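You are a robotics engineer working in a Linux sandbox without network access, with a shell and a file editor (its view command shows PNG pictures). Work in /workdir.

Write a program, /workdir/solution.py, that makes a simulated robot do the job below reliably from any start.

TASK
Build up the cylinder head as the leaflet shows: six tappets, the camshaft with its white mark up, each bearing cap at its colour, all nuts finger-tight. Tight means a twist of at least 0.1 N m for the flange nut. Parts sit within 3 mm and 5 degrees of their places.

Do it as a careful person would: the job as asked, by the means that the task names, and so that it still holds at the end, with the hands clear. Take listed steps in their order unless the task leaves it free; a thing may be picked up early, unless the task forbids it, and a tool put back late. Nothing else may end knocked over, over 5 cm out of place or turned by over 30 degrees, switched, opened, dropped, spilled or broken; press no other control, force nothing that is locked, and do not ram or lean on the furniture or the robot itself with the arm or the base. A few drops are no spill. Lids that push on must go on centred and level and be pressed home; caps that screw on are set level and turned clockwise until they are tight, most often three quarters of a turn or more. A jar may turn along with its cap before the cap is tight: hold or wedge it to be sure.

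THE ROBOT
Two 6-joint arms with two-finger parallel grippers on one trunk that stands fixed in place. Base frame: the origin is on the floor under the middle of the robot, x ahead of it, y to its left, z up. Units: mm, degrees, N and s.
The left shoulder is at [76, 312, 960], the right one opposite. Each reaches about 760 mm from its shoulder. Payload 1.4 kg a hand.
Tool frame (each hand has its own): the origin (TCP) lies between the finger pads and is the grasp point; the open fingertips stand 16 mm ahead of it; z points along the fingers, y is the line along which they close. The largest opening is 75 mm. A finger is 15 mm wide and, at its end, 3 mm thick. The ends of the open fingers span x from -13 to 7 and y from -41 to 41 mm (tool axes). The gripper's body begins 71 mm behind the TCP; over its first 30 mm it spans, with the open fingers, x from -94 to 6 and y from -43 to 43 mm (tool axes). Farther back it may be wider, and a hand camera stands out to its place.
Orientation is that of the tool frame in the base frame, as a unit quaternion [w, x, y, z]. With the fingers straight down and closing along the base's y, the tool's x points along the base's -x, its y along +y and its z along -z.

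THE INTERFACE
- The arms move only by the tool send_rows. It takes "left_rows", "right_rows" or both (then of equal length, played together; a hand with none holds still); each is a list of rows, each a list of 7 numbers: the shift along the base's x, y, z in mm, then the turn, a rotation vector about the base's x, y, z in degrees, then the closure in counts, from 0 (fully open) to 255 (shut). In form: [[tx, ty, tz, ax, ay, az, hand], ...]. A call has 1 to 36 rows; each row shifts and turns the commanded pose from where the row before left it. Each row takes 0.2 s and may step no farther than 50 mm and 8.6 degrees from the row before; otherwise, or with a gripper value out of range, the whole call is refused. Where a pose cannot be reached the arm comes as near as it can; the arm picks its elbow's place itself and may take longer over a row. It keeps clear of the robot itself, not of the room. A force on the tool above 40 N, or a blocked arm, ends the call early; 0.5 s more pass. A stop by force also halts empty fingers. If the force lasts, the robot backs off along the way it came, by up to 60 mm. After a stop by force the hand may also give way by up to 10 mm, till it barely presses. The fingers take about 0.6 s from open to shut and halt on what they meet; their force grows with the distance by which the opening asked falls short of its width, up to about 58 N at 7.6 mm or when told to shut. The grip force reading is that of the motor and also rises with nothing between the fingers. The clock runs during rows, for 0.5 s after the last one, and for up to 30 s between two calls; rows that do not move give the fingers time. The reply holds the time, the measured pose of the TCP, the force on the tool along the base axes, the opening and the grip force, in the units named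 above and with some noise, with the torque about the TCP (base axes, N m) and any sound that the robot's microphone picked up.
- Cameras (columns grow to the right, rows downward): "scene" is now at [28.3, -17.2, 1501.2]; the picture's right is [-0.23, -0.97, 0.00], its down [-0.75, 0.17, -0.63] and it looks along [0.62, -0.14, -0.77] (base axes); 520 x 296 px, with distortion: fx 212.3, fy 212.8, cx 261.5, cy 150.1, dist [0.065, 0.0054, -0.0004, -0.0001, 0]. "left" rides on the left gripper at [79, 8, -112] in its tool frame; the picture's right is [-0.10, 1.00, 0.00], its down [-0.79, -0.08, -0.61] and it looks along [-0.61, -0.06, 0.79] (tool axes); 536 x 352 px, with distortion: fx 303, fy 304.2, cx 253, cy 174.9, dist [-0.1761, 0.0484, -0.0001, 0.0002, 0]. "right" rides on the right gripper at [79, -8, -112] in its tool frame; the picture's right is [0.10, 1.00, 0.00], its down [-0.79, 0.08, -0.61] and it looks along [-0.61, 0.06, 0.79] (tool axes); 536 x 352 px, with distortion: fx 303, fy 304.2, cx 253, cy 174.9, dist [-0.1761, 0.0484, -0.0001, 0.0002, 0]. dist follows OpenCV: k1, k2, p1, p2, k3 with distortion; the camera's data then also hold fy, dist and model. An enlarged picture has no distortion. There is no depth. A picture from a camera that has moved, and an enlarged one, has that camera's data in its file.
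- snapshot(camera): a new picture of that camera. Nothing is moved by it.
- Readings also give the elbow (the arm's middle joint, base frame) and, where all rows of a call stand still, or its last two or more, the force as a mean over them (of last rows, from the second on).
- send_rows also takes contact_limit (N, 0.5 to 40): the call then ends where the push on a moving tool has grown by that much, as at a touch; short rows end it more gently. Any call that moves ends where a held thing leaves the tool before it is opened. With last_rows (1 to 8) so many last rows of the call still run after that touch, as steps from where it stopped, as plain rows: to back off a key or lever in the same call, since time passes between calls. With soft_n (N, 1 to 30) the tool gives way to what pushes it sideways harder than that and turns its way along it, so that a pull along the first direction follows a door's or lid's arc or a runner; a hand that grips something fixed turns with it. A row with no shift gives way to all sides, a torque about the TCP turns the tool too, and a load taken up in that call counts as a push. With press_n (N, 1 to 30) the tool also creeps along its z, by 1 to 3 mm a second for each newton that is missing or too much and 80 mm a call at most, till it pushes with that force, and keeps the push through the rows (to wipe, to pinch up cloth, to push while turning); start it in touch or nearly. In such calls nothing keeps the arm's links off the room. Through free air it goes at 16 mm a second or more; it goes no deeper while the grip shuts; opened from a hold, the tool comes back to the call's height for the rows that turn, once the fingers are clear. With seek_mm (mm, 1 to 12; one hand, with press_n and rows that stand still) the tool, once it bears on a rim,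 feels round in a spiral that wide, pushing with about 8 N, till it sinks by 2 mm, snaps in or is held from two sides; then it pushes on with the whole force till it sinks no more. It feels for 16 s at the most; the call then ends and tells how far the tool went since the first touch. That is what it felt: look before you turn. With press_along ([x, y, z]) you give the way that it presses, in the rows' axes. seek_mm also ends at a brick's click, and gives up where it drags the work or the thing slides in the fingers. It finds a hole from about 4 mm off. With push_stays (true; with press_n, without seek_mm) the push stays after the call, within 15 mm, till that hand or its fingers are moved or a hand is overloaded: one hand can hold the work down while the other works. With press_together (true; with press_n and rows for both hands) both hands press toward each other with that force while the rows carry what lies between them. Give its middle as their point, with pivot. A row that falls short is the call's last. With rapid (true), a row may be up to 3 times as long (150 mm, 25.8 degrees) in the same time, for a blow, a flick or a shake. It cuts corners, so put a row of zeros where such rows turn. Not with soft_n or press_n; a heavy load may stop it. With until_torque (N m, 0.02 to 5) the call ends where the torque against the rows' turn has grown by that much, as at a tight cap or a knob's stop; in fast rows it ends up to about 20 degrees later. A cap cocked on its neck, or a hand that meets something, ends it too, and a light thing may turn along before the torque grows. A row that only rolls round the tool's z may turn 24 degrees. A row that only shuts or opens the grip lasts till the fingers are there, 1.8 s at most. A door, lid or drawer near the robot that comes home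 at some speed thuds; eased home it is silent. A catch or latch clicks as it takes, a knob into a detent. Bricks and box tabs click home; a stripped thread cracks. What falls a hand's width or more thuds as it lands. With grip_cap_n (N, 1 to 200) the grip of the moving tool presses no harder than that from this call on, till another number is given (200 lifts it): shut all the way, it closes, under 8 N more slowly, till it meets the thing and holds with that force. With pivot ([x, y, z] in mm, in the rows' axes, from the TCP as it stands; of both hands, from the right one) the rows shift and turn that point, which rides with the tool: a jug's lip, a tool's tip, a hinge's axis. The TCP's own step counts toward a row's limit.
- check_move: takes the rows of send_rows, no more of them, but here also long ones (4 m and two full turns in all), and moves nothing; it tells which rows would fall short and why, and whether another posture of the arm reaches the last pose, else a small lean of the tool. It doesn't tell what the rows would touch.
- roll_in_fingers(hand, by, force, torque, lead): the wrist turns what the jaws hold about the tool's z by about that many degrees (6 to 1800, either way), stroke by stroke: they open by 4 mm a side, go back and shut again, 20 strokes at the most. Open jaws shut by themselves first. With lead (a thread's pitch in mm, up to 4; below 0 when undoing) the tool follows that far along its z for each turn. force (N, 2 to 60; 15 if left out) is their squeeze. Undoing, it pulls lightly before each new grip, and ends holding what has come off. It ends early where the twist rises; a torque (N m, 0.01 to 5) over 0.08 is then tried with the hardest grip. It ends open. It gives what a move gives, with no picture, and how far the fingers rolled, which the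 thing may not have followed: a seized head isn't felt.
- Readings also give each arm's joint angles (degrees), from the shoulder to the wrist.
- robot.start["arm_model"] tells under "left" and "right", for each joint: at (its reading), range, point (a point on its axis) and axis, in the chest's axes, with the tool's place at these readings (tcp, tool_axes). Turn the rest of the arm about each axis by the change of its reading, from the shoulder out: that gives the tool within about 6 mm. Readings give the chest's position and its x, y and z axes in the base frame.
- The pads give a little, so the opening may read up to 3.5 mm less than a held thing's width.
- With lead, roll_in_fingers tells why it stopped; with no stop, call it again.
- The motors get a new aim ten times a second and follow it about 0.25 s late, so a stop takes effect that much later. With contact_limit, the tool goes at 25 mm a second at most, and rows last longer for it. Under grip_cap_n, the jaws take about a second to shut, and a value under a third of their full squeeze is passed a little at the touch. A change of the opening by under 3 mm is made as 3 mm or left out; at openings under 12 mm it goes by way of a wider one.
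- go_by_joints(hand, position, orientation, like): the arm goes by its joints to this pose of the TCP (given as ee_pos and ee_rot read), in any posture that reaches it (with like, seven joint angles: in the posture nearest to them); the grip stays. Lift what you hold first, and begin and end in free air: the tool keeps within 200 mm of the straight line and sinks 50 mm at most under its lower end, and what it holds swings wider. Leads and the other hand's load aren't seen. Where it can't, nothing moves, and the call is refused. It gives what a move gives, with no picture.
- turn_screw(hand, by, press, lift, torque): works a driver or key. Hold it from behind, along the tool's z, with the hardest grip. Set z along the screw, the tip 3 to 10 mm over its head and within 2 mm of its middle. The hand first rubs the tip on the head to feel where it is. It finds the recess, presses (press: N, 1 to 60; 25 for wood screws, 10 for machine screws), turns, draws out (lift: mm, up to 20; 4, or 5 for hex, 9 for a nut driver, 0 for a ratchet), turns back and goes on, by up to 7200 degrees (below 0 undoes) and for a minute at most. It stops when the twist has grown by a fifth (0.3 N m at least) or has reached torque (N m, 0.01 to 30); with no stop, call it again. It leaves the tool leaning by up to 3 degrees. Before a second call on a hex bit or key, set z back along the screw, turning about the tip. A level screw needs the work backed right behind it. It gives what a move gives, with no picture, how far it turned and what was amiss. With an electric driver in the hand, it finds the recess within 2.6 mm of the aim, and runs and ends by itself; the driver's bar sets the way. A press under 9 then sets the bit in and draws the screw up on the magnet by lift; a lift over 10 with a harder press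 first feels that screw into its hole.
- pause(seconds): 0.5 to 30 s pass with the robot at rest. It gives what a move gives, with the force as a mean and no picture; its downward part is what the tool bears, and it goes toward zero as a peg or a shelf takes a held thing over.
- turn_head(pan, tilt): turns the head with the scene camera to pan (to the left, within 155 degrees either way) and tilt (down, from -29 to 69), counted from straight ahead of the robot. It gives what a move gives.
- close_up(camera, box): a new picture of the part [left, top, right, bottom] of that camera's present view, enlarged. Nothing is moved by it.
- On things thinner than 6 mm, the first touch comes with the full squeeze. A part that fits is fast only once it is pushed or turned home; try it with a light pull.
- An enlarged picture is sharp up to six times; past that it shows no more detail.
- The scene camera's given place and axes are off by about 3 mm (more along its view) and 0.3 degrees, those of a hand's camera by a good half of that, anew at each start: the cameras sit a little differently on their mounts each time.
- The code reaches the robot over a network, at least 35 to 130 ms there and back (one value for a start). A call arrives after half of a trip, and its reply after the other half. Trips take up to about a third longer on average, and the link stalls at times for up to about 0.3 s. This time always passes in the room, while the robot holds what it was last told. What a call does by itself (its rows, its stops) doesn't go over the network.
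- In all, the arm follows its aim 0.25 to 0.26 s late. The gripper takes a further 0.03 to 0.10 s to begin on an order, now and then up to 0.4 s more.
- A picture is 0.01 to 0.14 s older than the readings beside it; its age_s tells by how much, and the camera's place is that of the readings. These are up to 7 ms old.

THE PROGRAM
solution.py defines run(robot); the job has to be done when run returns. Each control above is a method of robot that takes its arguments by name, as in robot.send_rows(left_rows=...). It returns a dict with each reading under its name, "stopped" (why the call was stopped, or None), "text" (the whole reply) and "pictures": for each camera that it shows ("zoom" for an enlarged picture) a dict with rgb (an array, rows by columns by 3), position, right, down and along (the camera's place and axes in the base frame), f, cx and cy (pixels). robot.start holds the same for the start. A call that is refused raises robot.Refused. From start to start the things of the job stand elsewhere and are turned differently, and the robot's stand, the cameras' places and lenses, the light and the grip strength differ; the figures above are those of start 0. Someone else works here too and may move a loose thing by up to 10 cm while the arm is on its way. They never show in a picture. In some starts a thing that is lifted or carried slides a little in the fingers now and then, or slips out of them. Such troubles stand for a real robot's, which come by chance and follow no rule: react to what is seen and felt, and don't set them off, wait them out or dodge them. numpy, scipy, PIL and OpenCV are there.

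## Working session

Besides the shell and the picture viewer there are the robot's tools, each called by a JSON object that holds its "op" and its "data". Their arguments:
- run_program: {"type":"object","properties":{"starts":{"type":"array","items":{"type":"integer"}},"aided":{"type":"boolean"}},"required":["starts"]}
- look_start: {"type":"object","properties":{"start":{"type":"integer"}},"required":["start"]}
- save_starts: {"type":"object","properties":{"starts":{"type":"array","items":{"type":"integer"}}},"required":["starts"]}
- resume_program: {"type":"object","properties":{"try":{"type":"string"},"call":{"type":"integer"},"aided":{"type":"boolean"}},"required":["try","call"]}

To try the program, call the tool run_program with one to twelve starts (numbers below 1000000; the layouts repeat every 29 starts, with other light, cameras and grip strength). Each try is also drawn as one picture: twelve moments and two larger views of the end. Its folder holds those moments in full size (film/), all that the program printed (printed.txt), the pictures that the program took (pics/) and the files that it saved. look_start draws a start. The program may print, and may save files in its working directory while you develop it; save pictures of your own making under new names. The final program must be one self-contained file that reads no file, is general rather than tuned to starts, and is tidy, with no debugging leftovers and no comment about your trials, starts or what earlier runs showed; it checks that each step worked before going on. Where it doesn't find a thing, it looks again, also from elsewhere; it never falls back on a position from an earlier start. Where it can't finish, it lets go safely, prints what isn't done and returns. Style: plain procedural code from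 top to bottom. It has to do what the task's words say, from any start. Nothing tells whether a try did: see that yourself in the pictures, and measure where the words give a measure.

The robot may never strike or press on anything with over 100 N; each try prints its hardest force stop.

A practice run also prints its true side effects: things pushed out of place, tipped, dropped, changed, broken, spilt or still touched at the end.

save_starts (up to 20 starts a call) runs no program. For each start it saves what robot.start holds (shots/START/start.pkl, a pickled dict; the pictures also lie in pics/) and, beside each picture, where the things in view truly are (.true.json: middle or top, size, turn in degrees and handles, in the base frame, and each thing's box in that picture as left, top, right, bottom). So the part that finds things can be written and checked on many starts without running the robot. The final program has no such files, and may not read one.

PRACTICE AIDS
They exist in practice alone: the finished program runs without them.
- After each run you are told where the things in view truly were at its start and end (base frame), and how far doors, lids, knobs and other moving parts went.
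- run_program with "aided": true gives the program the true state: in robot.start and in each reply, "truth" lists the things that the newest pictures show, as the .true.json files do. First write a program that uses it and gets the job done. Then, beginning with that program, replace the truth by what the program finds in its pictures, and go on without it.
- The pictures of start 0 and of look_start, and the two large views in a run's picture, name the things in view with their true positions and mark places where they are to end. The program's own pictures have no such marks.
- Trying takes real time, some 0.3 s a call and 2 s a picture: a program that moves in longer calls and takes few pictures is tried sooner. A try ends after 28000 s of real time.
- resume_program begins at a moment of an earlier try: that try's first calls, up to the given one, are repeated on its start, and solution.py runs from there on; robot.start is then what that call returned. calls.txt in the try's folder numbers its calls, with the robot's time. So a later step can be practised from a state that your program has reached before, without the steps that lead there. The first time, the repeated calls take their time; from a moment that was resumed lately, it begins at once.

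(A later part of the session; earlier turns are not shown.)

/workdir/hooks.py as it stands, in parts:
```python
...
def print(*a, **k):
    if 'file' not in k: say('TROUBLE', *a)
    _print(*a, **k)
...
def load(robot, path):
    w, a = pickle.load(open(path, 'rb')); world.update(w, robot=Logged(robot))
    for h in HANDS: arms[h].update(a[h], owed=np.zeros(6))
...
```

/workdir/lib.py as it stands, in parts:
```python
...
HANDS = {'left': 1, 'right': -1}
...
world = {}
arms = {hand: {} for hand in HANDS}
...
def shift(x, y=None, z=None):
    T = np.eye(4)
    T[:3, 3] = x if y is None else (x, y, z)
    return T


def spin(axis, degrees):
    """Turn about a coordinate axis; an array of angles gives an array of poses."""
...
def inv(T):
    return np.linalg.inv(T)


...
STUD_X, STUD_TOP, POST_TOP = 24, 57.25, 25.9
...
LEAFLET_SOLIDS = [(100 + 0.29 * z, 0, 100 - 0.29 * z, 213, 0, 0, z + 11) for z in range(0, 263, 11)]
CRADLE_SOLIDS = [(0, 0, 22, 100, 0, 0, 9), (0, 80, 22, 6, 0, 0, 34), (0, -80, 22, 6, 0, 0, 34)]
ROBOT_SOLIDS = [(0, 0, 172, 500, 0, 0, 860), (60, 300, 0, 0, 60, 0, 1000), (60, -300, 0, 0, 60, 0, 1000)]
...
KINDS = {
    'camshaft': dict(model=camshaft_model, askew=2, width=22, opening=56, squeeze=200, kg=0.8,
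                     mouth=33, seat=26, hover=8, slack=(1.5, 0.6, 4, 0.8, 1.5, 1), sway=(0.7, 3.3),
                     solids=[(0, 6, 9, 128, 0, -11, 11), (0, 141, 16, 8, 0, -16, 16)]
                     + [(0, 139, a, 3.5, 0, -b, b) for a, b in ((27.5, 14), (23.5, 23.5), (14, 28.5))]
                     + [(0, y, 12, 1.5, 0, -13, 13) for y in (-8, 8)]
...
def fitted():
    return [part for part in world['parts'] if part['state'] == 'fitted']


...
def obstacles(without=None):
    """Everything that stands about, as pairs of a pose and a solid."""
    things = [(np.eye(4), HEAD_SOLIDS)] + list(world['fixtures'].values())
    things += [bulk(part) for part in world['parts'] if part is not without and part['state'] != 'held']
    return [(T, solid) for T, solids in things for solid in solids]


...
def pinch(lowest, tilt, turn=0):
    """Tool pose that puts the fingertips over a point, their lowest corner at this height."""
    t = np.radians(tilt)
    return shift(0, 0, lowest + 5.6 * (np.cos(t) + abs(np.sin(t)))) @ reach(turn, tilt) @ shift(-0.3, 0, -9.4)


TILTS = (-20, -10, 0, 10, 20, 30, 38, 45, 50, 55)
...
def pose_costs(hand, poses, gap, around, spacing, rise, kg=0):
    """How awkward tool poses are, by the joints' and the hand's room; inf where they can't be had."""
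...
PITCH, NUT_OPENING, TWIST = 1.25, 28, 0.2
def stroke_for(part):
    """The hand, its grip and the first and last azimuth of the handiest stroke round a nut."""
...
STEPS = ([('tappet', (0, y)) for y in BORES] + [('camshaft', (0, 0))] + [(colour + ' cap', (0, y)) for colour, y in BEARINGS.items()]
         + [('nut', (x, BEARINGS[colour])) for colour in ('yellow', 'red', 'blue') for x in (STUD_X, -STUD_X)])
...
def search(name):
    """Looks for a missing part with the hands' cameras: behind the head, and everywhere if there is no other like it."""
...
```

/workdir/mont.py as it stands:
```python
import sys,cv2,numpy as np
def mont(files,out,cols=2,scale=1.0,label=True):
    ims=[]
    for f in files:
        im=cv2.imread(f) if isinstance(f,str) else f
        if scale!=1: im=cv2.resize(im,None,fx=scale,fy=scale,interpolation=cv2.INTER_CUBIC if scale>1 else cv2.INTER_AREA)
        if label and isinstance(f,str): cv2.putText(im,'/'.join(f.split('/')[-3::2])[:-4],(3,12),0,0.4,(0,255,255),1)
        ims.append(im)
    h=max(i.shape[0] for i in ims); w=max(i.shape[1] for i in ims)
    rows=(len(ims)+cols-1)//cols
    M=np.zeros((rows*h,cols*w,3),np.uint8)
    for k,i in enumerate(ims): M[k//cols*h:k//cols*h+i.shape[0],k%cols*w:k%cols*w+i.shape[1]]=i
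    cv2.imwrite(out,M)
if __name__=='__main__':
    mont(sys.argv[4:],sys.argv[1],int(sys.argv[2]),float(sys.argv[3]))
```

```bash
cd /workdir && cat > tmp/strokes.py <<'E'
import glob,re,ast,numpy as np,collections
gaps=collections.Counter(); tz=[]; 
for f in sorted(glob.glob('runs/069_*/log.txt')+glob.glob('runs/062_*/log.txt')):
    inn=False; out=[]
    for l in open(f):
        if 'stroke_for' in l: inn=True; out.append('\n  '+l.split('=====')[1].strip()+': ')
        if 'STEP' in l: inn=False
        m=re.match(r"\d+ send_rows (\{.*?\}) t \S+ (\(.*\)) (\[.*)",l)
        if inn and m and 'grip_cap_n' in m[1]:
            p,F,T,g,gf,q=ast.literal_eval(m[2]); st=re.search(r'stopped in row (\d+)',m[3])
            if 'until' in m[1]: out.append('%.1f/%.2f%s '%(g,T[2],'S'+st[1] if st else ''))
            elif not st: gaps[g]+=1; tz.append(T[2])
    if '069' in f: print(f,''.join(out))
print(sorted(gaps.items())); print(np.percentile(tz,[0,1,5,50,95,99,100]))
E
N=80 ./py tmp/strokes.py
```

```text
runs/069_start261/log.txt 
  right 55 50 -10: 12.1/0.06 12.1/0.04 12.1/0.06 12.1/0.10 12.1/0.07 12.1/-0.06S9 12.2/-0.12S10 
  right 50 50 -10: 12.1/0.13 12.1/0.08 12.1/0.08 12.1/0.13 12.1/0.13 12.1/0.27 12.2/-0.15S4 12.2/-0.10S5 
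  left 55 10 -50: 12.1/0.05 12.1/0.10 12.1/0.06 12.1/0.08 12.1/0.11 12.1/0.05 12.1/0.08 12.1/0.11 12.1/0.09 12.1/0.07 12.2/-0.06S12 13.9/-0.18S4 
  left 50 20 -40: 12.1/0.08 12.1/0.05 12.2/-0.04S14 13.5/-0.09S4 
  right 55 45 -15: 12.1/0.10 12.1/0.11 12.1/0.09 12.1/0.09 12.2/-0.01S16 12.8/-0.01S4 
  right 45 40 -20: 12.1/0.08 12.1/0.08 12.1/0.06 12.1/0.07 12.2/-0.03S10 12.2/-0.07S11 
runs/069_start263/log.txt 
  left 50 25 -95: 12.2/0.05 11.9/-0.10S30 12.9/0.02S4 
  left 38 20 -100: 12.2/0.04 11.9/0.06 11.9/0.14 12.2/-0.20S4 12.2/-0.13S6 
  left 38 -40 -100: 12.2/0.07 11.9/0.07 12.2/0.07 11.9/0.07 12.2/-0.11S7 11.9/-0.20S8 
  left 38 -50 -110: 11.9/0.06 12.2/0.05 11.9/0.04 12.2/0.04 11.9/0.08 12.2/-0.15S5 12.2/-0.11S7 
  right 45 85 -35: 11.9/0.08 12.2/-0.04S31 12.2/0.00S4 
  right 30 90 -30: 12.2/0.03 11.9/0.08 12.2/-0.10S5 12.2/-0.14S7 
runs/069_start266/log.txt 
  right 55 55 -5: 12.0/0.09 12.0/0.08 12.0/0.11 12.0/0.10 12.3/-0.10S9 12.0/-0.09S10 
  right 50 50 -10: 12.0/0.08 12.0/0.07 12.3/-0.03S10 12.3/-0.11S11 
  left 55 25 -25: 12.0/0.08 12.0/0.08 12.0/0.06 12.3/-0.05S14 13.7/-0.11S4 
  left 50 30 -90: 12.0/0.07 12.0/0.06 12.3/-0.08S26 12.3/-0.11S12 
  right 50 45 -15: 14.6/0.10 12.0/0.07 12.0/0.06 12.0/0.09 12.3/-0.08S10 12.3/-0.13S11 
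  right 55 85 -35: 12.0/0.04 12.0/0.08 12.0/0.10 12.3/-0.04S5 12.3/-0.19S7 
runs/069_start272/log.txt 
  right 30 80 -40: 12.2/0.06 12.2/0.10 12.2/-0.12S29 13.5/-0.14S4 
  right 10 80 -40: 13.2/0.08 12.2/0.05 12.2/0.08 12.2/-0.08S28 13.8/-0.15S4 
  right 38 100 40: 12.2/0.09 12.2/0.05 12.2/0.05 12.2/0.10 12.2/-0.08S12 13.8/-0.14S4 
  right 38 110 50: 13.8/0.09 13.8/0.06 13.8/0.06 13.5/0.07 12.2/0.10 12.2/0.14 12.2/-0.08S5 12.4/-0.12S7 
  right 20 70 -50: 12.2/0.05 12.2/0.04 12.2/0.10 12.2/-0.09S10 12.4/-0.12S11 
  right 10 70 -50: 13.5/0.08 13.5/0.08 13.5/0.11 13.2/-0.09S5 12.4/-0.10S4 
runs/069_start276/log.txt 
  right 50 50 -10: 12.0/0.08 12.0/0.11 12.0/0.07 12.0/0.10 12.2/-0.05S8 12.0/-0.30S10 
  right 55 85 -35: 12.2/0.06 12.2/0.06 12.2/0.16 12.2/-0.09S4 12.2/-0.08S5 
  left 55 15 -25: 12.2/0.04 13.8/0.05 12.2/0.08 13.8/0.05 12.2/0.06 13.5/0.06 13.8/0.08 12.2/-0.10S7 12.2/-0.14S9 
  left 55 -40 -90: 12.5/0.00S5 12.2/0.03S5 
  right 45 40 -20: 12.2/0.10 12.2/0.12 12.2/0.07 12.2/0.06 12.2/0.00S7 12.0/-0.30S8 
  right 50 80 -40: 12.2/0.11 12.2/0.13 12.2/-0.08S4 12.2/-0.15S6 
runs/069_start278/log.txt 
  right 50 80 -40: 12.0/0.09 12.0/0.04 12.1/-0.09S7 12.0/-0.19S8 
  right 38 85 -35: 12.0/0.11 12.0/0.11 12.0/0.17 12.1/-0.14S4 12.1/-0.09S6 
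  right 55 25 -25: 12.2/0.04 12.1/0.06 12.0/0.11 12.0/0.04 12.1/0.29 13.3/-0.03S4 12.6/0.05S4 
  right 30 90 -30: 12.0/0.09 12.0/0.08 12.0/0.13 12.1/-0.08S4 12.2/-0.12S6 
  right 45 70 -50: 12.0/0.07 12.1/-0.02S28 12.0/-0.16S15 
  right 30 75 -45: 12.0/0.06 12.1/0.09 12.1/-0.08S31 12.6/0.05S4 
runs/069_start281/log.txt 
  right 20 85 -35: 12.0/0.06 12.1/0.06 12.1/0.07 12.1/0.23 12.1/-0.14S4 12.2/-0.05S5 
  right 10 90 -30: 12.0/0.03 12.1/0.06 12.1/0.19 12.1/-0.10S5 12.2/-0.05S6 
  right 38 105 45: 12.1/0.05 12.0/0.07 12.1/0.11 12.0/0.08 12.0/0.10 12.0/-0.14S11 12.0/-0.29S12 
  right 30 115 55: 12.0/0.07 12.1/0.08 12.0/0.03 12.0/0.10 12.1/0.08 12.0/0.08 12.1/-0.06S13 12.0/-0.24S14 
  right 10 75 -45: 12.1/0.10 12.1/0.05 12.0/0.05 12.1/-0.10S8 12.0/-0.20S10 
  right 10 75 -45: 13.7/0.06 13.6/0.01 12.4/-0.03S25 12.0/-0.19S11 
runs/069_start290/log.txt 
  right 55 50 -10: 12.1/0.07 12.1/0.09 12.1/0.11 12.1/0.10 12.1/-0.03S13 12.4/0.02S14 
  right 50 50 -10: 12.1/0.10 12.1/0.09 12.1/0.08 12.1/0.08 12.4/0.02S12 12.4/0.02S14 
  left 55 10 -50: 12.1/0.07 12.1/0.05 12.1/0.10 13.9/-0.09S4 13.6/-0.15S4 
  left 50 20 -40: 12.1/0.08 12.1/0.04 12.1/0.09 12.1/0.11 12.1/0.28 12.4/-0.04S4 12.4/-0.02S4 
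  right 55 45 -15: 12.1/0.09 12.1/0.12 12.1/0.09 12.1/0.09 12.1/0.03S9 12.4/-0.08S10 
  right 45 40 -20: 12.1/0.06 12.1/0.09 12.1/0.07 12.1/0.11 12.4/0.03S10 12.4/-0.01S11 
[(11.9, 29), (12.0, 121), (12.1, 255), (12.2, 152), (12.3, 10), (12.4, 2), (12.9, 1), (13.0, 5), (13.1, 1), (13.2, 2), (13.3, 13), (13.4, 6), (13.5, 28), (13.6, 7), (13.7, 14), (13.8, 32), (13.9, 17), (14.0, 8), (14.2, 1), (14.3, 48), (14.4, 31), (14.5, 11), (
[-0.13  0.01  0.03  0.07  0.11  0.12  0.33]
```

```bash
cd /workdir && cat > tmp/spans.py <<'E'
from dv import *
import os,re,itertools
from multiprocessing import Pool
runs={}
for d in sorted(glob.glob('runs/0[3-6]*_start*')):
    st=sorted(glob.glob(d+'/states/*.pkl'))
    if len(st)==16: runs[int(d.split('start')[1])%29]=st
def job(a):
    lay,k,f=a
    w,ar=pickle.load(open(f,'rb')); world.update(w); world['failures']=[]
    for h in HANDS: arms[h].update(ar[h])
    place=STEPS[k][1]; part=dict(name='nut',kind='nut',state='loose',place=place,pose=shift(*place,50))
    world['parts']=fitted()+[part]
    x,y=place
    around=[(T,s) for T,s in obstacles(part) if s[:2]!=(x,y) or s[6]!=STUD_TOP]
    az=np.arange(170,-171,-5.0); tab={}
    for hand,tilt in itertools.product(HANDS,TILTS):
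        poses=shift(x,y,KINDS['nut']['seat'])@spin(2,az)@pinch(4,tilt)
        tab[hand,tilt]=np.max([pose_costs(hand,shift(0,0,up)@poses,NUT_OPENING,around,3,14-up) for up in (0,7)],0)
    h,g,first,last=stroke_for(part)
    return lay,k,inv(world['base'])[:2,3],h,first,last,tab
if __name__=='__main__':
    print(sorted(runs))
    R=Pool(4).map(job,[(lay,k,st[k]) for lay,st in sorted(runs.items()) for k in range(10,16)])
    pickle.dump(R,open('tmp/spans.pkl','wb'))
    sw=np.lib.stride_tricks.sliding_window_view
    for lay,k,c,h,first,last,tab in R:
        if first-last<60:
            best={s:min((round(float(sw(v,s//5+1).max(1).min()),1),key) for key,v in tab.items()) for s in (35,40,45,50,55,60,70)}
            print(lay,STEPS[k][1],c.round(),h,first,last,{s:b[0] for s,b in best.items()})
    print(len(R),sum(r[4]-r[5]<60 for r in R))
E
time ./py tmp/spans.py; nproc
```

```text
[0, 1, 2, 3, 4, 5, 6, 7, 8, 9, 11, 12, 13, 14, 15, 16, 17, 19, 20, 21, 22, 27, 28]
multiprocessing.pool.RemoteTraceback: 
"""
Traceback (most recent call last):
  File "/workdir/tmp/spans.py", line 19, in job
    tab[hand,tilt]=np.max([pose_costs(hand,shift(0,0,up)@poses,NUT_OPENING,around,3,14-up) for up in (0,7)],0)
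                           ~~~~~~~~~~^^^^^^^^^^^^^^^^^^^^^^^^^^^^^^^^^^^^^^^^^^^^^^^^^^^^^
  File "/workdir/lib.py", line 1423, in pose_costs
    cost, q, raised = np.full(poses.shape[:-2], np.inf), joints_for(hand, poses), joints_for(hand, shift(0, 0, rise) @ poses)
                                                         ~~~~~~~~~~^^^^^^^^^^^^^
  File "/workdir/lib.py", line 214, in joints_for
    asked, amiss = shift(-errors[TRIM]) @ wanted, np.isfinite(q[:, 2])
                   ~~~~~^^^^^^^^^^^^^^^
  File "/workdir/lib.py", line 31, in shift
    T[:3, 3] = x if y is None else (x, y, z)
    ~^^^^^^^
ValueError: could not broadcast input array from shape (0,) into shape (3,)
"""

The above exception was the direct cause of the following exception:

Traceback (most recent call last):
  File "/workdir/tmp/spans.py", line 24, in <module>
    R=Pool(4).map(job,[(lay,k,st[k]) for lay,st in sorted(runs.items()) for k in range(10,16)])
ValueError: could not broadcast input array from shape (0,) into shape (3,)
2
real	0m27.670s
user	0m54.302s
sys	0m0.122s
```

```bash
cd /workdir && sed -i "s/    for h in HANDS: arms\[h\].update(ar\[h\])/    for h in HANDS:\n        arms[h].update(ar[h])\n        if len(arms[h]['errors'])!=len(PROBES): arms[h]['errors'],arms[h]['doubt']=first_errors(h)/; s/Pool(4)/Pool(2)/" tmp/spans.py && time ./py tmp/spans.py
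```

```text
[0, 1, 2, 3, 4, 5, 6, 7, 8, 9, 11, 12, 13, 14, 15, 16, 17, 19, 20, 21, 22, 27, 28]
multiprocessing.pool.RemoteTraceback: 
"""
Traceback (most recent call last):
  File "/workdir/tmp/spans.py", line 22, in job
    h,g,first,last=stroke_for(part)
                   ~~~~~~~~~~^^^^^^
  File "/workdir/lib.py", line 1950, in stroke_for
    raise Trouble('no hand can turn the %s' % part['name'])
lib.Trouble: no hand can turn the nut
"""

The above exception was the direct cause of the following exception:

Traceback (most recent call last):
  File "/workdir/tmp/spans.py", line 26, in <module>
    R=Pool(2).map(job,[(lay,k,st[k]) for lay,st in sorted(runs.items()) for k in range(10,16)])
lib.Trouble: no hand can turn the nut
real	0m26.029s
user	0m39.956s
sys	0m0.071s
```

```bash
cd /workdir && python3 - <<'E'
s=open('tmp/spans.py').read()
s=s.replace("    h,g,first,last=stroke_for(part)\n","    try: h,g,first,last=stroke_for(part)\n    except Trouble: h,first,last=f,0,0\n")
open('tmp/spans.py','w').write(s)
E
time ./py tmp/spans.py
```

```text
[0, 1, 2, 3, 4, 5, 6, 7, 8, 9, 11, 12, 13, 14, 15, 16, 17, 19, 20, 21, 22, 27, 28]
1 (24, 0) [528. -97.] runs/041_start146/states/0512.pkl 0 0 {35: inf, 40: inf, 45: inf, 50: inf, 55: inf, 60: inf, 70: inf}
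1 (-24, 0) [528. -97.] runs/041_start146/states/0616.pkl 0 0 {35: inf, 40: inf, 45: inf, 50: inf, 55: inf, 60: inf, 70: inf}
1 (24, 80) [528. -97.] runs/041_start146/states/0712.pkl 0 0 {35: inf, 40: inf, 45: inf, 50: inf, 55: inf, 60: inf, 70: inf}
1 (-24, 80) [528. -97.] runs/041_start146/states/0884.pkl 0 0 {35: inf, 40: inf, 45: inf, 50: inf, 55: inf, 60: inf, 70: inf}
1 (24, -80) [528. -97.] runs/041_start146/states/1022.pkl 0 0 {35: inf, 40: inf, 45: inf, 50: inf, 55: inf, 60: inf, 70: inf}
1 (-24, -80) [528. -97.] runs/041_start146/states/1145.pkl 0 0 {35: inf, 40: inf, 45: inf, 50: inf, 55: inf, 60: inf, 70: inf}
4 (24, 0) [525.  51.] runs/031_start62/states/0432.pkl 0 0 {35: inf, 40: inf, 45: inf, 50: inf, 55: inf, 60: inf, 70: inf}
4 (-24, 0) [525.  51.] runs/031_start62/states/0540.pkl 0 0 {35: inf, 40: inf, 45: inf, 50: inf, 55: inf, 60: inf, 70: inf}
4 (24, 80) [525.  51.] runs/031_start62/states/0646.pkl 0 0 {35: inf, 40: inf, 45: inf, 50: inf, 55: inf, 60: inf, 70: inf}
4 (-24, 80) [525.  51.] runs/031_start62/states/0833.pkl 0 0 {35: inf, 40: inf, 45: inf, 50: inf, 55: inf, 60: inf, 70: inf}
4 (24, -80) [525.  51.] runs/031_start62/states/1001.pkl 0 0 {35: inf, 40: inf, 45: inf, 50: inf, 55: inf, 60: inf, 70: inf}
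4 (-24, -80) [525.  51.] runs/031_start62/states/1118.pkl 0 0 {35: inf, 40: inf, 45: inf, 50: inf, 55: inf, 60: inf, 70: inf}
5 (24, 80) [575.  -0.] left 25.0 -25.0 {35: 5.1, 40: 5.1, 45: 5.6, 50: 6.0, 55: 8.0, 60: 9.7, 70: 12.5}
6 (24, 80) [577.   1.] left 25.0 -25.0 {35: 5.0, 40: 5.0, 45: 5.7, 50: 6.0, 55: 8.0, 60: 9.7, 70: 12.5}
6 (-24, 80) [577.   1.] left 25.0 -25.0 {35: 4.9, 40: 5.1, 45: 5.9, 50: 6.3, 55: 9.4, 60: 11.7, 70: 12.3}
7 (24, 0) [ 527. -103.] runs/048_start181/states/0541.pkl 0 0 {35: inf, 40: inf, 45: inf, 50: inf, 55: inf, 60: inf, 70: inf}
7 (-24, 0) [ 527. -103.] runs/048_start181/states/0637.pkl 0 0 {35: inf, 40: inf, 45: inf, 50: inf, 55: inf, 60: inf, 70: inf}
7 (24, 80) [ 527. -103.] runs/048_start181/states/0737.pkl 0 0 {35: inf, 40: inf, 45: inf, 50: inf, 55: inf, 60: inf, 70: inf}
7 (-24, 80) [ 527. -103.] runs/048_start181/states/0894.pkl 0 0 {35: inf, 40: inf, 45: inf, 50: inf, 55: inf, 60: inf, 70: inf}
7 (24, -80) [ 527. -103.] runs/048_start181/states/1036.pkl 0 0 {35: inf, 40: inf, 45: inf, 50: inf, 55: inf, 60: inf, 70: inf}
7 (-24, -80) [ 527. -103.] runs/048_start181/states/1156.pkl 0 0 {35: inf, 40: inf, 45: inf, 50: inf, 55: inf, 60: inf, 70: inf}
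8 (24, 0) [478. -49.] runs/033_start95/states/0613.pkl 0 0 {35: inf, 40: inf, 45: inf, 50: inf, 55: inf, 60: inf, 70: inf}
8 (-24, 0) [478. -49.] runs/033_start95/states/0704.pkl 0 0 {35: inf, 40: inf, 45: inf, 50: inf, 55: inf, 60: inf, 70: inf}
8 (24, 80) [478. -49.] runs/033_start95/states/0820.pkl 0 0 {35: inf, 40: inf, 45: inf, 50: inf, 55: inf, 60: inf, 70: inf}
8 (-24, 80) [478. -49.] runs/033_start95/states/0957.pkl 0 0 {35: inf, 40: inf, 45: inf, 50: inf, 55: inf, 60: inf, 70: inf}
8 (24, -80) [478. -49.] runs/033_start95/states/1126.pkl 0 0 {35: inf, 40: inf, 45: inf, 50: inf, 55: inf, 60: inf, 70: inf}
8 (-24, -80) [478. -49.] runs/033_start95/states/1234.pkl 0 0 {35: inf, 40: inf, 45: inf, 50: inf, 55: inf, 60: inf, 70: inf}
9 (24, 0) [478. -50.] runs/048_start183/states/0494.pkl 0 0 {35: inf, 40: inf, 45: inf, 50: inf, 55: inf, 60: inf, 70: inf}
9 (-24, 0) [478. -50.] runs/048_start183/states/0589.pkl 0 0 {35: inf, 40: inf, 45: inf, 50: inf, 55: inf, 60: inf, 70: inf}
9 (24, 80) [478. -50.] runs/048_start183/states/0688.pkl 0 0 {35: inf, 40: inf, 45: inf, 50: inf, 55: inf, 60: inf, 70: inf}
9 (-24, 80) [478. -50.] runs/048_start183/states/0831.pkl 0 0 {35: inf, 40: inf, 45: inf, 50: inf, 55: inf, 60: inf, 70: inf}
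9 (24, -80) [478. -50.] runs/048_start183/states/0991.pkl 0 0 {35: inf, 40: inf, 45: inf, 50: inf, 55: inf, 60: inf, 70: inf}
9 (-24, -80) [478. -50.] runs/048_start183/states/1104.pkl 0 0 {35: inf, 40: inf, 45: inf, 50: inf, 55: inf, 60: inf, 70: inf}
12 (24, 0) [528.   2.] runs/031_start70/states/0708.pkl 0 0 {35: inf, 40: inf, 45: inf, 50: inf, 55: inf, 60: inf, 70: inf}
12 (-24, 0) [528.   2.] runs/031_start70/states/0814.pkl 0 0 {35: inf, 40: inf, 45: inf, 50: inf, 55: inf, 60: inf, 70: inf}
12 (24, 80) [528.   2.] runs/031_start70/states/0913.pkl 0 0 {35: inf, 40: inf, 45: inf, 50: inf, 55: inf, 60: inf, 70: inf}
12 (-24, 80) [528.   2.] runs/031_start70/states/1081.pkl 0 0 {35: inf, 40: inf, 45: inf, 50: inf, 55: inf, 60: inf, 70: inf}
12 (24, -80) [528.   2.] runs/031_start70/states/1262.pkl 0 0 {35: inf, 40: inf, 45: inf, 50: inf, 55: inf, 60: inf, 70: inf}
12 (-24, -80) [528.   2.] runs/031_start70/states/1373.pkl 0 0 {35: inf, 40: inf, 45: inf, 50: inf, 55: inf, 60: inf, 70: inf}
13 (24, 0) [470. -54.] runs/035_start129/states/0678.pkl 0 0 {35: inf, 40: inf, 45: inf, 50: inf, 55: inf, 60: inf, 70: inf}
13 (-24, 0) [470. -54.] runs/035_start129/states/0775.pkl 0 0 {35: inf, 40: inf, 45: inf, 50: inf, 55: inf, 60: inf, 70: inf}
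13 (24, 80) [470. -54.] runs/035_start129/states/0878.pkl 0 0 {35: inf, 40: inf, 45: inf, 50: inf, 55: inf, 60: inf, 70: inf}
13 (-24, 80) [470. -54.] runs/035_start129/states/1020.pkl 0 0 {35: inf, 40: inf, 45: inf, 50: inf, 55: inf, 60: inf, 70: inf}
13 (24, -80) [470. -54.] runs/035_start129/states/1184.pkl 0 0 {35: inf, 40: inf, 45: inf, 50: inf, 55: inf, 60: inf, 70: inf}
13 (-24, -80) [470. -54.] runs/035_start129/states/1293.pkl 0 0 {35: inf, 40: inf, 45: inf, 50: inf, 55: inf, 60: inf, 70: inf}
15 (24, 80) [570. -48.] left 15.0 -25.0 {35: 5.2, 40: 5.2, 45: 6.6, 50: 8.1, 55: 8.8, 60: 12.6, 70: 12.6}
15 (-24, 80) [570. -48.] left -40.0 -90.0 {35: 4.9, 40: 5.1, 45: 6.0, 50: 6.0, 55: 10.4, 60: 12.4, 70: 12.4}
16 (24, 0) [478. -50.] runs/035_start132/states/0439.pkl 0 0 {35: inf, 40: inf, 45: inf, 50: inf, 55: inf, 60: inf, 70: inf}
16 (-24, 0) [478. -50.] runs/035_start132/states/0535.pkl 0 0 {35: inf, 40: inf, 45: inf, 50: inf, 55: inf, 60: inf, 70: inf}
16 (24, 80) [478. -50.] runs/035_start132/states/0638.pkl 0 0 {35: inf, 40: inf, 45: inf, 50: inf, 55: inf, 60: inf, 70: inf}
16 (-24, 80) [478. -50.] runs/035_start132/states/0787.pkl 0 0 {35: inf, 40: inf, 45: inf, 50: inf, 55: inf, 60: inf, 70: inf}
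16 (24, -80) [478. -50.] runs/035_start132/states/0964.pkl 0 0 {35: inf, 40: inf, 45: inf, 50: inf, 55: inf, 60: inf, 70: inf}
16 (-24, -80) [478. -50.] runs/035_start132/states/1074.pkl 0 0 {35: inf, 40: inf, 45: inf, 50: inf, 55: inf, 60: inf, 70: inf}
17 (24, 80) [ 526. -100.] right 25.0 -25.0 {35: 5.0, 40: 5.0, 45: 5.6, 50: 6.0, 55: 7.9, 60: 9.8, 70: 12.4}
19 (24, 0) [523. -45.] runs/041_start164/states/0554.pkl 0 0 {35: inf, 40: inf, 45: inf, 50: inf, 55: inf, 60: inf, 70: inf}
19 (-24, 0) [523. -45.] runs/041_start164/states/0657.pkl 0 0 {35: inf, 40: inf, 45: inf, 50: inf, 55: inf, 60: inf, 70: inf}
19 (24, 80) [523. -45.] runs/041_start164/states/0759.pkl 0 0 {35: inf, 40: inf, 45: inf, 50: inf, 55: inf, 60: inf, 70: inf}
19 (-24, 80) [523. -45.] runs/041_start164/states/0912.pkl 0 0 {35: inf, 40: inf, 45: inf, 50: inf, 55: inf, 60: inf, 70: inf}
19 (24, -80) [523. -45.] runs/041_start164/states/1341.pkl 0 0 {35: inf, 40: inf, 45: inf, 50: inf, 55: inf, 60: inf, 70: inf}
19 (-24, -80) [523. -45.] runs/041_start164/states/1442.pkl 0 0 {35: inf, 40: inf, 45: inf, 50: inf, 55: inf, 60: inf, 70: inf}
28 (24, 0) [ 475. -149.] runs/033_start115/states/0457.pkl 0 0 {35: inf, 40: inf, 45: inf, 50: inf, 55: inf, 60: inf, 70: inf}
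28 (-24, 0) [ 475. -149.] runs/033_start115/states/0563.pkl 0 0 {35: inf, 40: inf, 45: inf, 50: inf, 55: inf, 60: inf, 70: inf}
28 (24, 80) [ 475. -149.] runs/033_start115/states/0669.pkl 0 0 {35: inf, 40: inf, 45: inf, 50: inf, 55: inf, 60: inf, 70: inf}
28 (-24, 80) [ 475. -149.] runs/033_start115/states/0807.pkl 0 0 {35: inf, 40: inf, 45: inf, 50: inf, 55: inf, 60: inf, 70: inf}
28 (24, -80) [ 475. -149.] runs/033_start115/states/0961.pkl 0 0 {35: inf, 40: inf, 45: inf, 50: inf, 55: inf, 60: inf, 70: inf}
28 (-24, -80) [ 475. -149.] runs/033_start115/states/1071.pkl 0 0 {35: inf, 40: inf, 45: inf, 50: inf, 55: inf, 60: inf, 70: inf}
138 66
real	0m49.886s
user	1m29.260s
sys	0m0.102s
```

```bash
cd /workdir && grep -n 'def obstacles' -A7 lib.py && python3 - <<'E'
s=open('tmp/spans.py').read()
s=s.replace("    place=STEPS[k][1];","    world['fixtures']={n:(T,dict(robot=ROBOT_SOLIDS,leaflet=LEAFLET_SOLIDS,cradle=CRADLE_SOLIDS)[n]) for n,(T,_) in world['fixtures'].items() if n in('robot','leaflet','cradle')}\n    for p in world['parts']:\n        if p['state']=='fitted' and 'place' in p: p['pose']=shift(*p['place'],KINDS[p['kind']]['seat'])\n    place=STEPS[k][1];")
s=s.replace("    return lay,k,","    tab['chosen']=tab.get((h,round(np.degrees(np.arctan2(-g[2,0],-g[2,2]))))) if first!=last else None\n    return lay,k,")
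s=s.replace("            best={s:","            ch=tab.pop('chosen'); az=np.arange(170,-171,-5.0)\n            if ch is not None: print('    ',{int(a):round(float(x),1) for a,x in zip(az,ch) if last-25<=a<=first+25})\n            best={s:")
open('tmp/spans.py','w').write(s)
E
time ./py tmp/spans.py
```

```text
1297:def obstacles(without=None):
1298-    """Everything that stands about, as pairs of a pose and a solid."""
1299-    things = [(np.eye(4), HEAD_SOLIDS)] + list(world['fixtures'].values())
1300-    things += [bulk(part) for part in world['parts'] if part is not without and part['state'] != 'held']
1301-    return [(T, solid) for T, solids in things for solid in solids]
1302-
1303-
1304-def clearance(points, around, thinnest=0):
[0, 1, 2, 3, 4, 5, 6, 7, 8, 9, 11, 12, 13, 14, 15, 16, 17, 19, 20, 21, 22, 27, 28]
1 (24, 0) [528. -97.] runs/041_start146/states/0512.pkl 0 0 {35: inf, 40: inf, 45: inf, 50: inf, 55: inf, 60: inf, 70: inf}
1 (-24, 0) [528. -97.] runs/041_start146/states/0616.pkl 0 0 {35: inf, 40: inf, 45: inf, 50: inf, 55: inf, 60: inf, 70: inf}
1 (24, 80) [528. -97.] runs/041_start146/states/0712.pkl 0 0 {35: inf, 40: inf, 45: inf, 50: inf, 55: inf, 60: inf, 70: inf}
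1 (-24, 80) [528. -97.] runs/041_start146/states/0884.pkl 0 0 {35: inf, 40: inf, 45: inf, 50: inf, 55: inf, 60: inf, 70: inf}
1 (24, -80) [528. -97.] runs/041_start146/states/1022.pkl 0 0 {35: inf, 40: inf, 45: inf, 50: inf, 55: inf, 60: inf, 70: inf}
1 (-24, -80) [528. -97.] runs/041_start146/states/1145.pkl 0 0 {35: inf, 40: inf, 45: inf, 50: inf, 55: inf, 60: inf, 70: inf}
4 (24, 0) [525.  51.] runs/031_start62/states/0432.pkl 0 0 {35: inf, 40: inf, 45: inf, 50: inf, 55: inf, 60: inf, 70: inf}
4 (-24, 0) [525.  51.] runs/031_start62/states/0540.pkl 0 0 {35: inf, 40: inf, 45: inf, 50: inf, 55: inf, 60: inf, 70: inf}
4 (24, 80) [525.  51.] runs/031_start62/states/0646.pkl 0 0 {35: inf, 40: inf, 45: inf, 50: inf, 55: inf, 60: inf, 70: inf}
4 (-24, 80) [525.  51.] runs/031_start62/states/0833.pkl 0 0 {35: inf, 40: inf, 45: inf, 50: inf, 55: inf, 60: inf, 70: inf}
4 (24, -80) [525.  51.] runs/031_start62/states/1001.pkl 0 0 {35: inf, 40: inf, 45: inf, 50: inf, 55: inf, 60: inf, 70: inf}
4 (-24, -80) [525.  51.] runs/031_start62/states/1118.pkl 0 0 {35: inf, 40: inf, 45: inf, 50: inf, 55: inf, 60: inf, 70: inf}
     {50: inf, 45: inf, 40: 207.4, 35: 17.7, 30: 9.7, 25: 6.0, 20: 5.6, 15: 4.6, 10: 3.6, 5: 3.5, 0: 3.2, -5: 3.4, -10: 3.4, -15: 4.2, -20: 5.1, -25: 5.1, -30: 8.0, -35: 12.5, -40: 12.5, -45: 9.1, -50: 5.8}
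5 (24, 80) [575.  -0.] left 25.0 -25.0 {35: 5.1, 40: 5.1, 45: 5.6, 50: 6.0, 55: 8.0, 60: 9.7, 70: 12.5}
     {50: inf, 45: inf, 40: 154.4, 35: 17.3, 30: 9.7, 25: 6.0, 20: 5.7, 15: 4.6, 10: 3.7, 5: 3.6, 0: 3.2, -5: 3.4, -10: 3.4, -15: 4.2, -20: 5.0, -25: 5.0, -30: 8.0, -35: 12.5, -40: 12.5, -45: 9.0, -50: 5.7}
6 (24, 80) [577.   1.] left 25.0 -25.0 {35: 5.0, 40: 5.0, 45: 5.7, 50: 6.0, 55: 8.0, 60: 9.7, 70: 12.5}
     {50: inf, 45: inf, 40: 36.4, 35: 17.7, 30: 11.7, 25: 6.5, 20: 5.9, 15: 4.9, 10: 3.8, 5: 3.7, 0: 3.4, -5: 3.6, -10: 3.6, -15: 4.4, -20: 5.2, -25: 5.2, -30: 9.4, -35: 12.5, -40: 12.5, -45: 8.3, -50: 5.5}
6 (-24, 80) [577.   1.] left 25.0 -25.0 {35: 4.9, 40: 5.1, 45: 5.9, 50: 6.3, 55: 9.4, 60: 11.7, 70: 12.3}
7 (24, 0) [ 527. -103.] runs/048_start181/states/0541.pkl 0 0 {35: inf, 40: inf, 45: inf, 50: inf, 55: inf, 60: inf, 70: inf}
7 (-24, 0) [ 527. -103.] runs/048_start181/states/0637.pkl 0 0 {35: inf, 40: inf, 45: inf, 50: inf, 55: inf, 60: inf, 70: inf}
7 (24, 80) [ 527. -103.] runs/048_start181/states/0737.pkl 0 0 {35: inf, 40: inf, 45: inf, 50: inf, 55: inf, 60: inf, 70: inf}
7 (-24, 80) [ 527. -103.] runs/048_start181/states/0894.pkl 0 0 {35: inf, 40: inf, 45: inf, 50: inf, 55: inf, 60: inf, 70: inf}
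7 (24, -80) [ 527. -103.] runs/048_start181/states/1036.pkl 0 0 {35: inf, 40: inf, 45: inf, 50: inf, 55: inf, 60: inf, 70: inf}
7 (-24, -80) [ 527. -103.] runs/048_start181/states/1156.pkl 0 0 {35: inf, 40: inf, 45: inf, 50: inf, 55: inf, 60: inf, 70: inf}
8 (24, 0) [478. -49.] runs/033_start95/states/0613.pkl 0 0 {35: inf, 40: inf, 45: inf, 50: inf, 55: inf, 60: inf, 70: inf}
8 (-24, 0) [478. -49.] runs/033_start95/states/0704.pkl 0 0 {35: inf, 40: inf, 45: inf, 50: inf, 55: inf, 60: inf, 70: inf}
8 (24, 80) [478. -49.] runs/033_start95/states/0820.pkl 0 0 {35: inf, 40: inf, 45: inf, 50: inf, 55: inf, 60: inf, 70: inf}
8 (-24, 80) [478. -49.] runs/033_start95/states/0957.pkl 0 0 {35: inf, 40: inf, 45: inf, 50: inf, 55: inf, 60: inf, 70: inf}
8 (24, -80) [478. -49.] runs/033_start95/states/1126.pkl 0 0 {35: inf, 40: inf, 45: inf, 50: inf, 55: inf, 60: inf, 70: inf}
8 (-24, -80) [478. -49.] runs/033_start95/states/1234.pkl 0 0 {35: inf, 40: inf, 45: inf, 50: inf, 55: inf, 60: inf, 70: inf}
9 (24, 0) [478. -50.] runs/048_start183/states/0494.pkl 0 0 {35: inf, 40: inf, 45: inf, 50: inf, 55: inf, 60: inf, 70: inf}
9 (-24, 0) [478. -50.] runs/048_start183/states/0589.pkl 0 0 {35: inf, 40: inf, 45: inf, 50: inf, 55: inf, 60: inf, 70: inf}
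9 (24, 80) [478. -50.] runs/048_start183/states/0688.pkl 0 0 {35: inf, 40: inf, 45: inf, 50: inf, 55: inf, 60: inf, 70: inf}
9 (-24, 80) [478. -50.] runs/048_start183/states/0831.pkl 0 0 {35: inf, 40: inf, 45: inf, 50: inf, 55: inf, 60: inf, 70: inf}
9 (24, -80) [478. -50.] runs/048_start183/states/0991.pkl 0 0 {35: inf, 40: inf, 45: inf, 50: inf, 55: inf, 60: inf, 70: inf}
9 (-24, -80) [478. -50.] runs/048_start183/states/1104.pkl 0 0 {35: inf, 40: inf, 45: inf, 50: inf, 55: inf, 60: inf, 70: inf}
12 (24, 0) [528.   2.] runs/031_start70/states/0708.pkl 0 0 {35: inf, 40: inf, 45: inf, 50: inf, 55: inf, 60: inf, 70: inf}
12 (-24, 0) [528.   2.] runs/031_start70/states/0814.pkl 0 0 {35: inf, 40: inf, 45: inf, 50: inf, 55: inf, 60: inf, 70: inf}
12 (24, 80) [528.   2.] runs/031_start70/states/0913.pkl 0 0 {35: inf, 40: inf, 45: inf, 50: inf, 55: inf, 60: inf, 70: inf}
12 (-24, 80) [528.   2.] runs/031_start70/states/1081.pkl 0 0 {35: inf, 40: inf, 45: inf, 50: inf, 55: inf, 60: inf, 70: inf}
12 (24, -80) [528.   2.] runs/031_start70/states/1262.pkl 0 0 {35: inf, 40: inf, 45: inf, 50: inf, 55: inf, 60: inf, 70: inf}
12 (-24, -80) [528.   2.] runs/031_start70/states/1373.pkl 0 0 {35: inf, 40: inf, 45: inf, 50: inf, 55: inf, 60: inf, 70: inf}
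13 (24, 0) [470. -54.] runs/035_start129/states/0678.pkl 0 0 {35: inf, 40: inf, 45: inf, 50: inf, 55: inf, 60: inf, 70: inf}
13 (-24, 0) [470. -54.] runs/035_start129/states/0775.pkl 0 0 {35: inf, 40: inf, 45: inf, 50: inf, 55: inf, 60: inf, 70: inf}
13 (24, 80) [470. -54.] runs/035_start129/states/0878.pkl 0 0 {35: inf, 40: inf, 45: inf, 50: inf, 55: inf, 60: inf, 70: inf}
13 (-24, 80) [470. -54.] runs/035_start129/states/1020.pkl 0 0 {35: inf, 40: inf, 45: inf, 50: inf, 55: inf, 60: inf, 70: inf}
13 (24, -80) [470. -54.] runs/035_start129/states/1184.pkl 0 0 {35: inf, 40: inf, 45: inf, 50: inf, 55: inf, 60: inf, 70: inf}
13 (-24, -80) [470. -54.] runs/035_start129/states/1293.pkl 0 0 {35: inf, 40: inf, 45: inf, 50: inf, 55: inf, 60: inf, 70: inf}
     {40: inf, 35: inf, 30: 35.6, 25: 8.8, 20: 6.6, 15: 5.1, 10: 3.9, 5: 3.7, 0: 3.3, -5: 3.6, -10: 3.5, -15: 4.3, -20: 5.2, -25: 5.1, -30: 8.1, -35: 12.6, -40: 12.6, -45: 9.1, -50: 5.8}
15 (24, 80) [570. -48.] left 15.0 -25.0 {35: 5.2, 40: 5.2, 45: 6.6, 50: 8.1, 55: 8.8, 60: 12.6, 70: 12.6}
     {-15: 4.2, -20: 6.8, -25: 12.4, -30: 12.4, -35: 10.4, -40: 6.0, -45: 5.0, -50: 5.1, -55: 4.1, -60: 4.0, -65: 4.1, -70: 4.2, -75: 4.4, -80: 4.6, -85: 4.9, -90: 6.0, -95: 14.5, -100: inf, -105: inf, -110: inf, -115: inf}
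15 (-24, 80) [570. -48.] left -40.0 -90.0 {35: 4.9, 40: 5.1, 45: 6.0, 50: 6.0, 55: 10.4, 60: 12.4, 70: 12.4}
16 (24, 0) [478. -50.] runs/035_start132/states/0439.pkl 0 0 {35: inf, 40: inf, 45: inf, 50: inf, 55: inf, 60: inf, 70: inf}
16 (-24, 0) [478. -50.] runs/035_start132/states/0535.pkl 0 0 {35: inf, 40: inf, 45: inf, 50: inf, 55: inf, 60: inf, 70: inf}
16 (24, 80) [478. -50.] runs/035_start132/states/0638.pkl 0 0 {35: inf, 40: inf, 45: inf, 50: inf, 55: inf, 60: inf, 70: inf}
16 (-24, 80) [478. -50.] runs/035_start132/states/0787.pkl 0 0 {35: inf, 40: inf, 45: inf, 50: inf, 55: inf, 60: inf, 70: inf}
16 (24, -80) [478. -50.] runs/035_start132/states/0964.pkl 0 0 {35: inf, 40: inf, 45: inf, 50: inf, 55: inf, 60: inf, 70: inf}
16 (-24, -80) [478. -50.] runs/035_start132/states/1074.pkl 0 0 {35: inf, 40: inf, 45: inf, 50: inf, 55: inf, 60: inf, 70: inf}
     {50: 5.6, 45: 9.0, 40: 12.4, 35: 12.4, 30: 7.9, 25: 5.0, 20: 5.0, 15: 4.1, 10: 3.3, 5: 3.4, 0: 3.2, -5: 3.5, -10: 3.6, -15: 4.6, -20: 5.6, -25: 6.0, -30: 9.8, -35: 20.1, -40: inf, -45: inf, -50: inf}
17 (24, 80) [ 526. -100.] right 25.0 -25.0 {35: 5.0, 40: 5.0, 45: 5.6, 50: 6.0, 55: 7.9, 60: 9.8, 70: 12.4}
19 (24, 0) [523. -45.] runs/041_start164/states/0554.pkl 0 0 {35: inf, 40: inf, 45: inf, 50: inf, 55: inf, 60: inf, 70: inf}
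19 (-24, 0) [523. -45.] runs/041_start164/states/0657.pkl 0 0 {35: inf, 40: inf, 45: inf, 50: inf, 55: inf, 60: inf, 70: inf}
19 (24, 80) [523. -45.] runs/041_start164/states/0759.pkl 0 0 {35: inf, 40: inf, 45: inf, 50: inf, 55: inf, 60: inf, 70: inf}
19 (-24, 80) [523. -45.] runs/041_start164/states/0912.pkl 0 0 {35: inf, 40: inf, 45: inf, 50: inf, 55: inf, 60: inf, 70: inf}
19 (24, -80) [523. -45.] runs/041_start164/states/1341.pkl 0 0 {35: inf, 40: inf, 45: inf, 50: inf, 55: inf, 60: inf, 70: inf}
19 (-24, -80) [523. -45.] runs/041_start164/states/1442.pkl 0 0 {35: inf, 40: inf, 45: inf, 50: inf, 55: inf, 60: inf, 70: inf}
28 (24, 0) [ 475. -149.] runs/033_start115/states/0457.pkl 0 0 {35: inf, 40: inf, 45: inf, 50: inf, 55: inf, 60: inf, 70: inf}
28 (-24, 0) [ 475. -149.] runs/033_start115/states/0563.pkl 0 0 {35: inf, 40: inf, 45: inf, 50: inf, 55: inf, 60: inf, 70: inf}
28 (24, 80) [ 475. -149.] runs/033_start115/states/0669.pkl 0 0 {35: inf, 40: inf, 45: inf, 50: inf, 55: inf, 60: inf, 70: inf}
real	0m47.143s
user	1m24.595s
sys	0m0.062s
```

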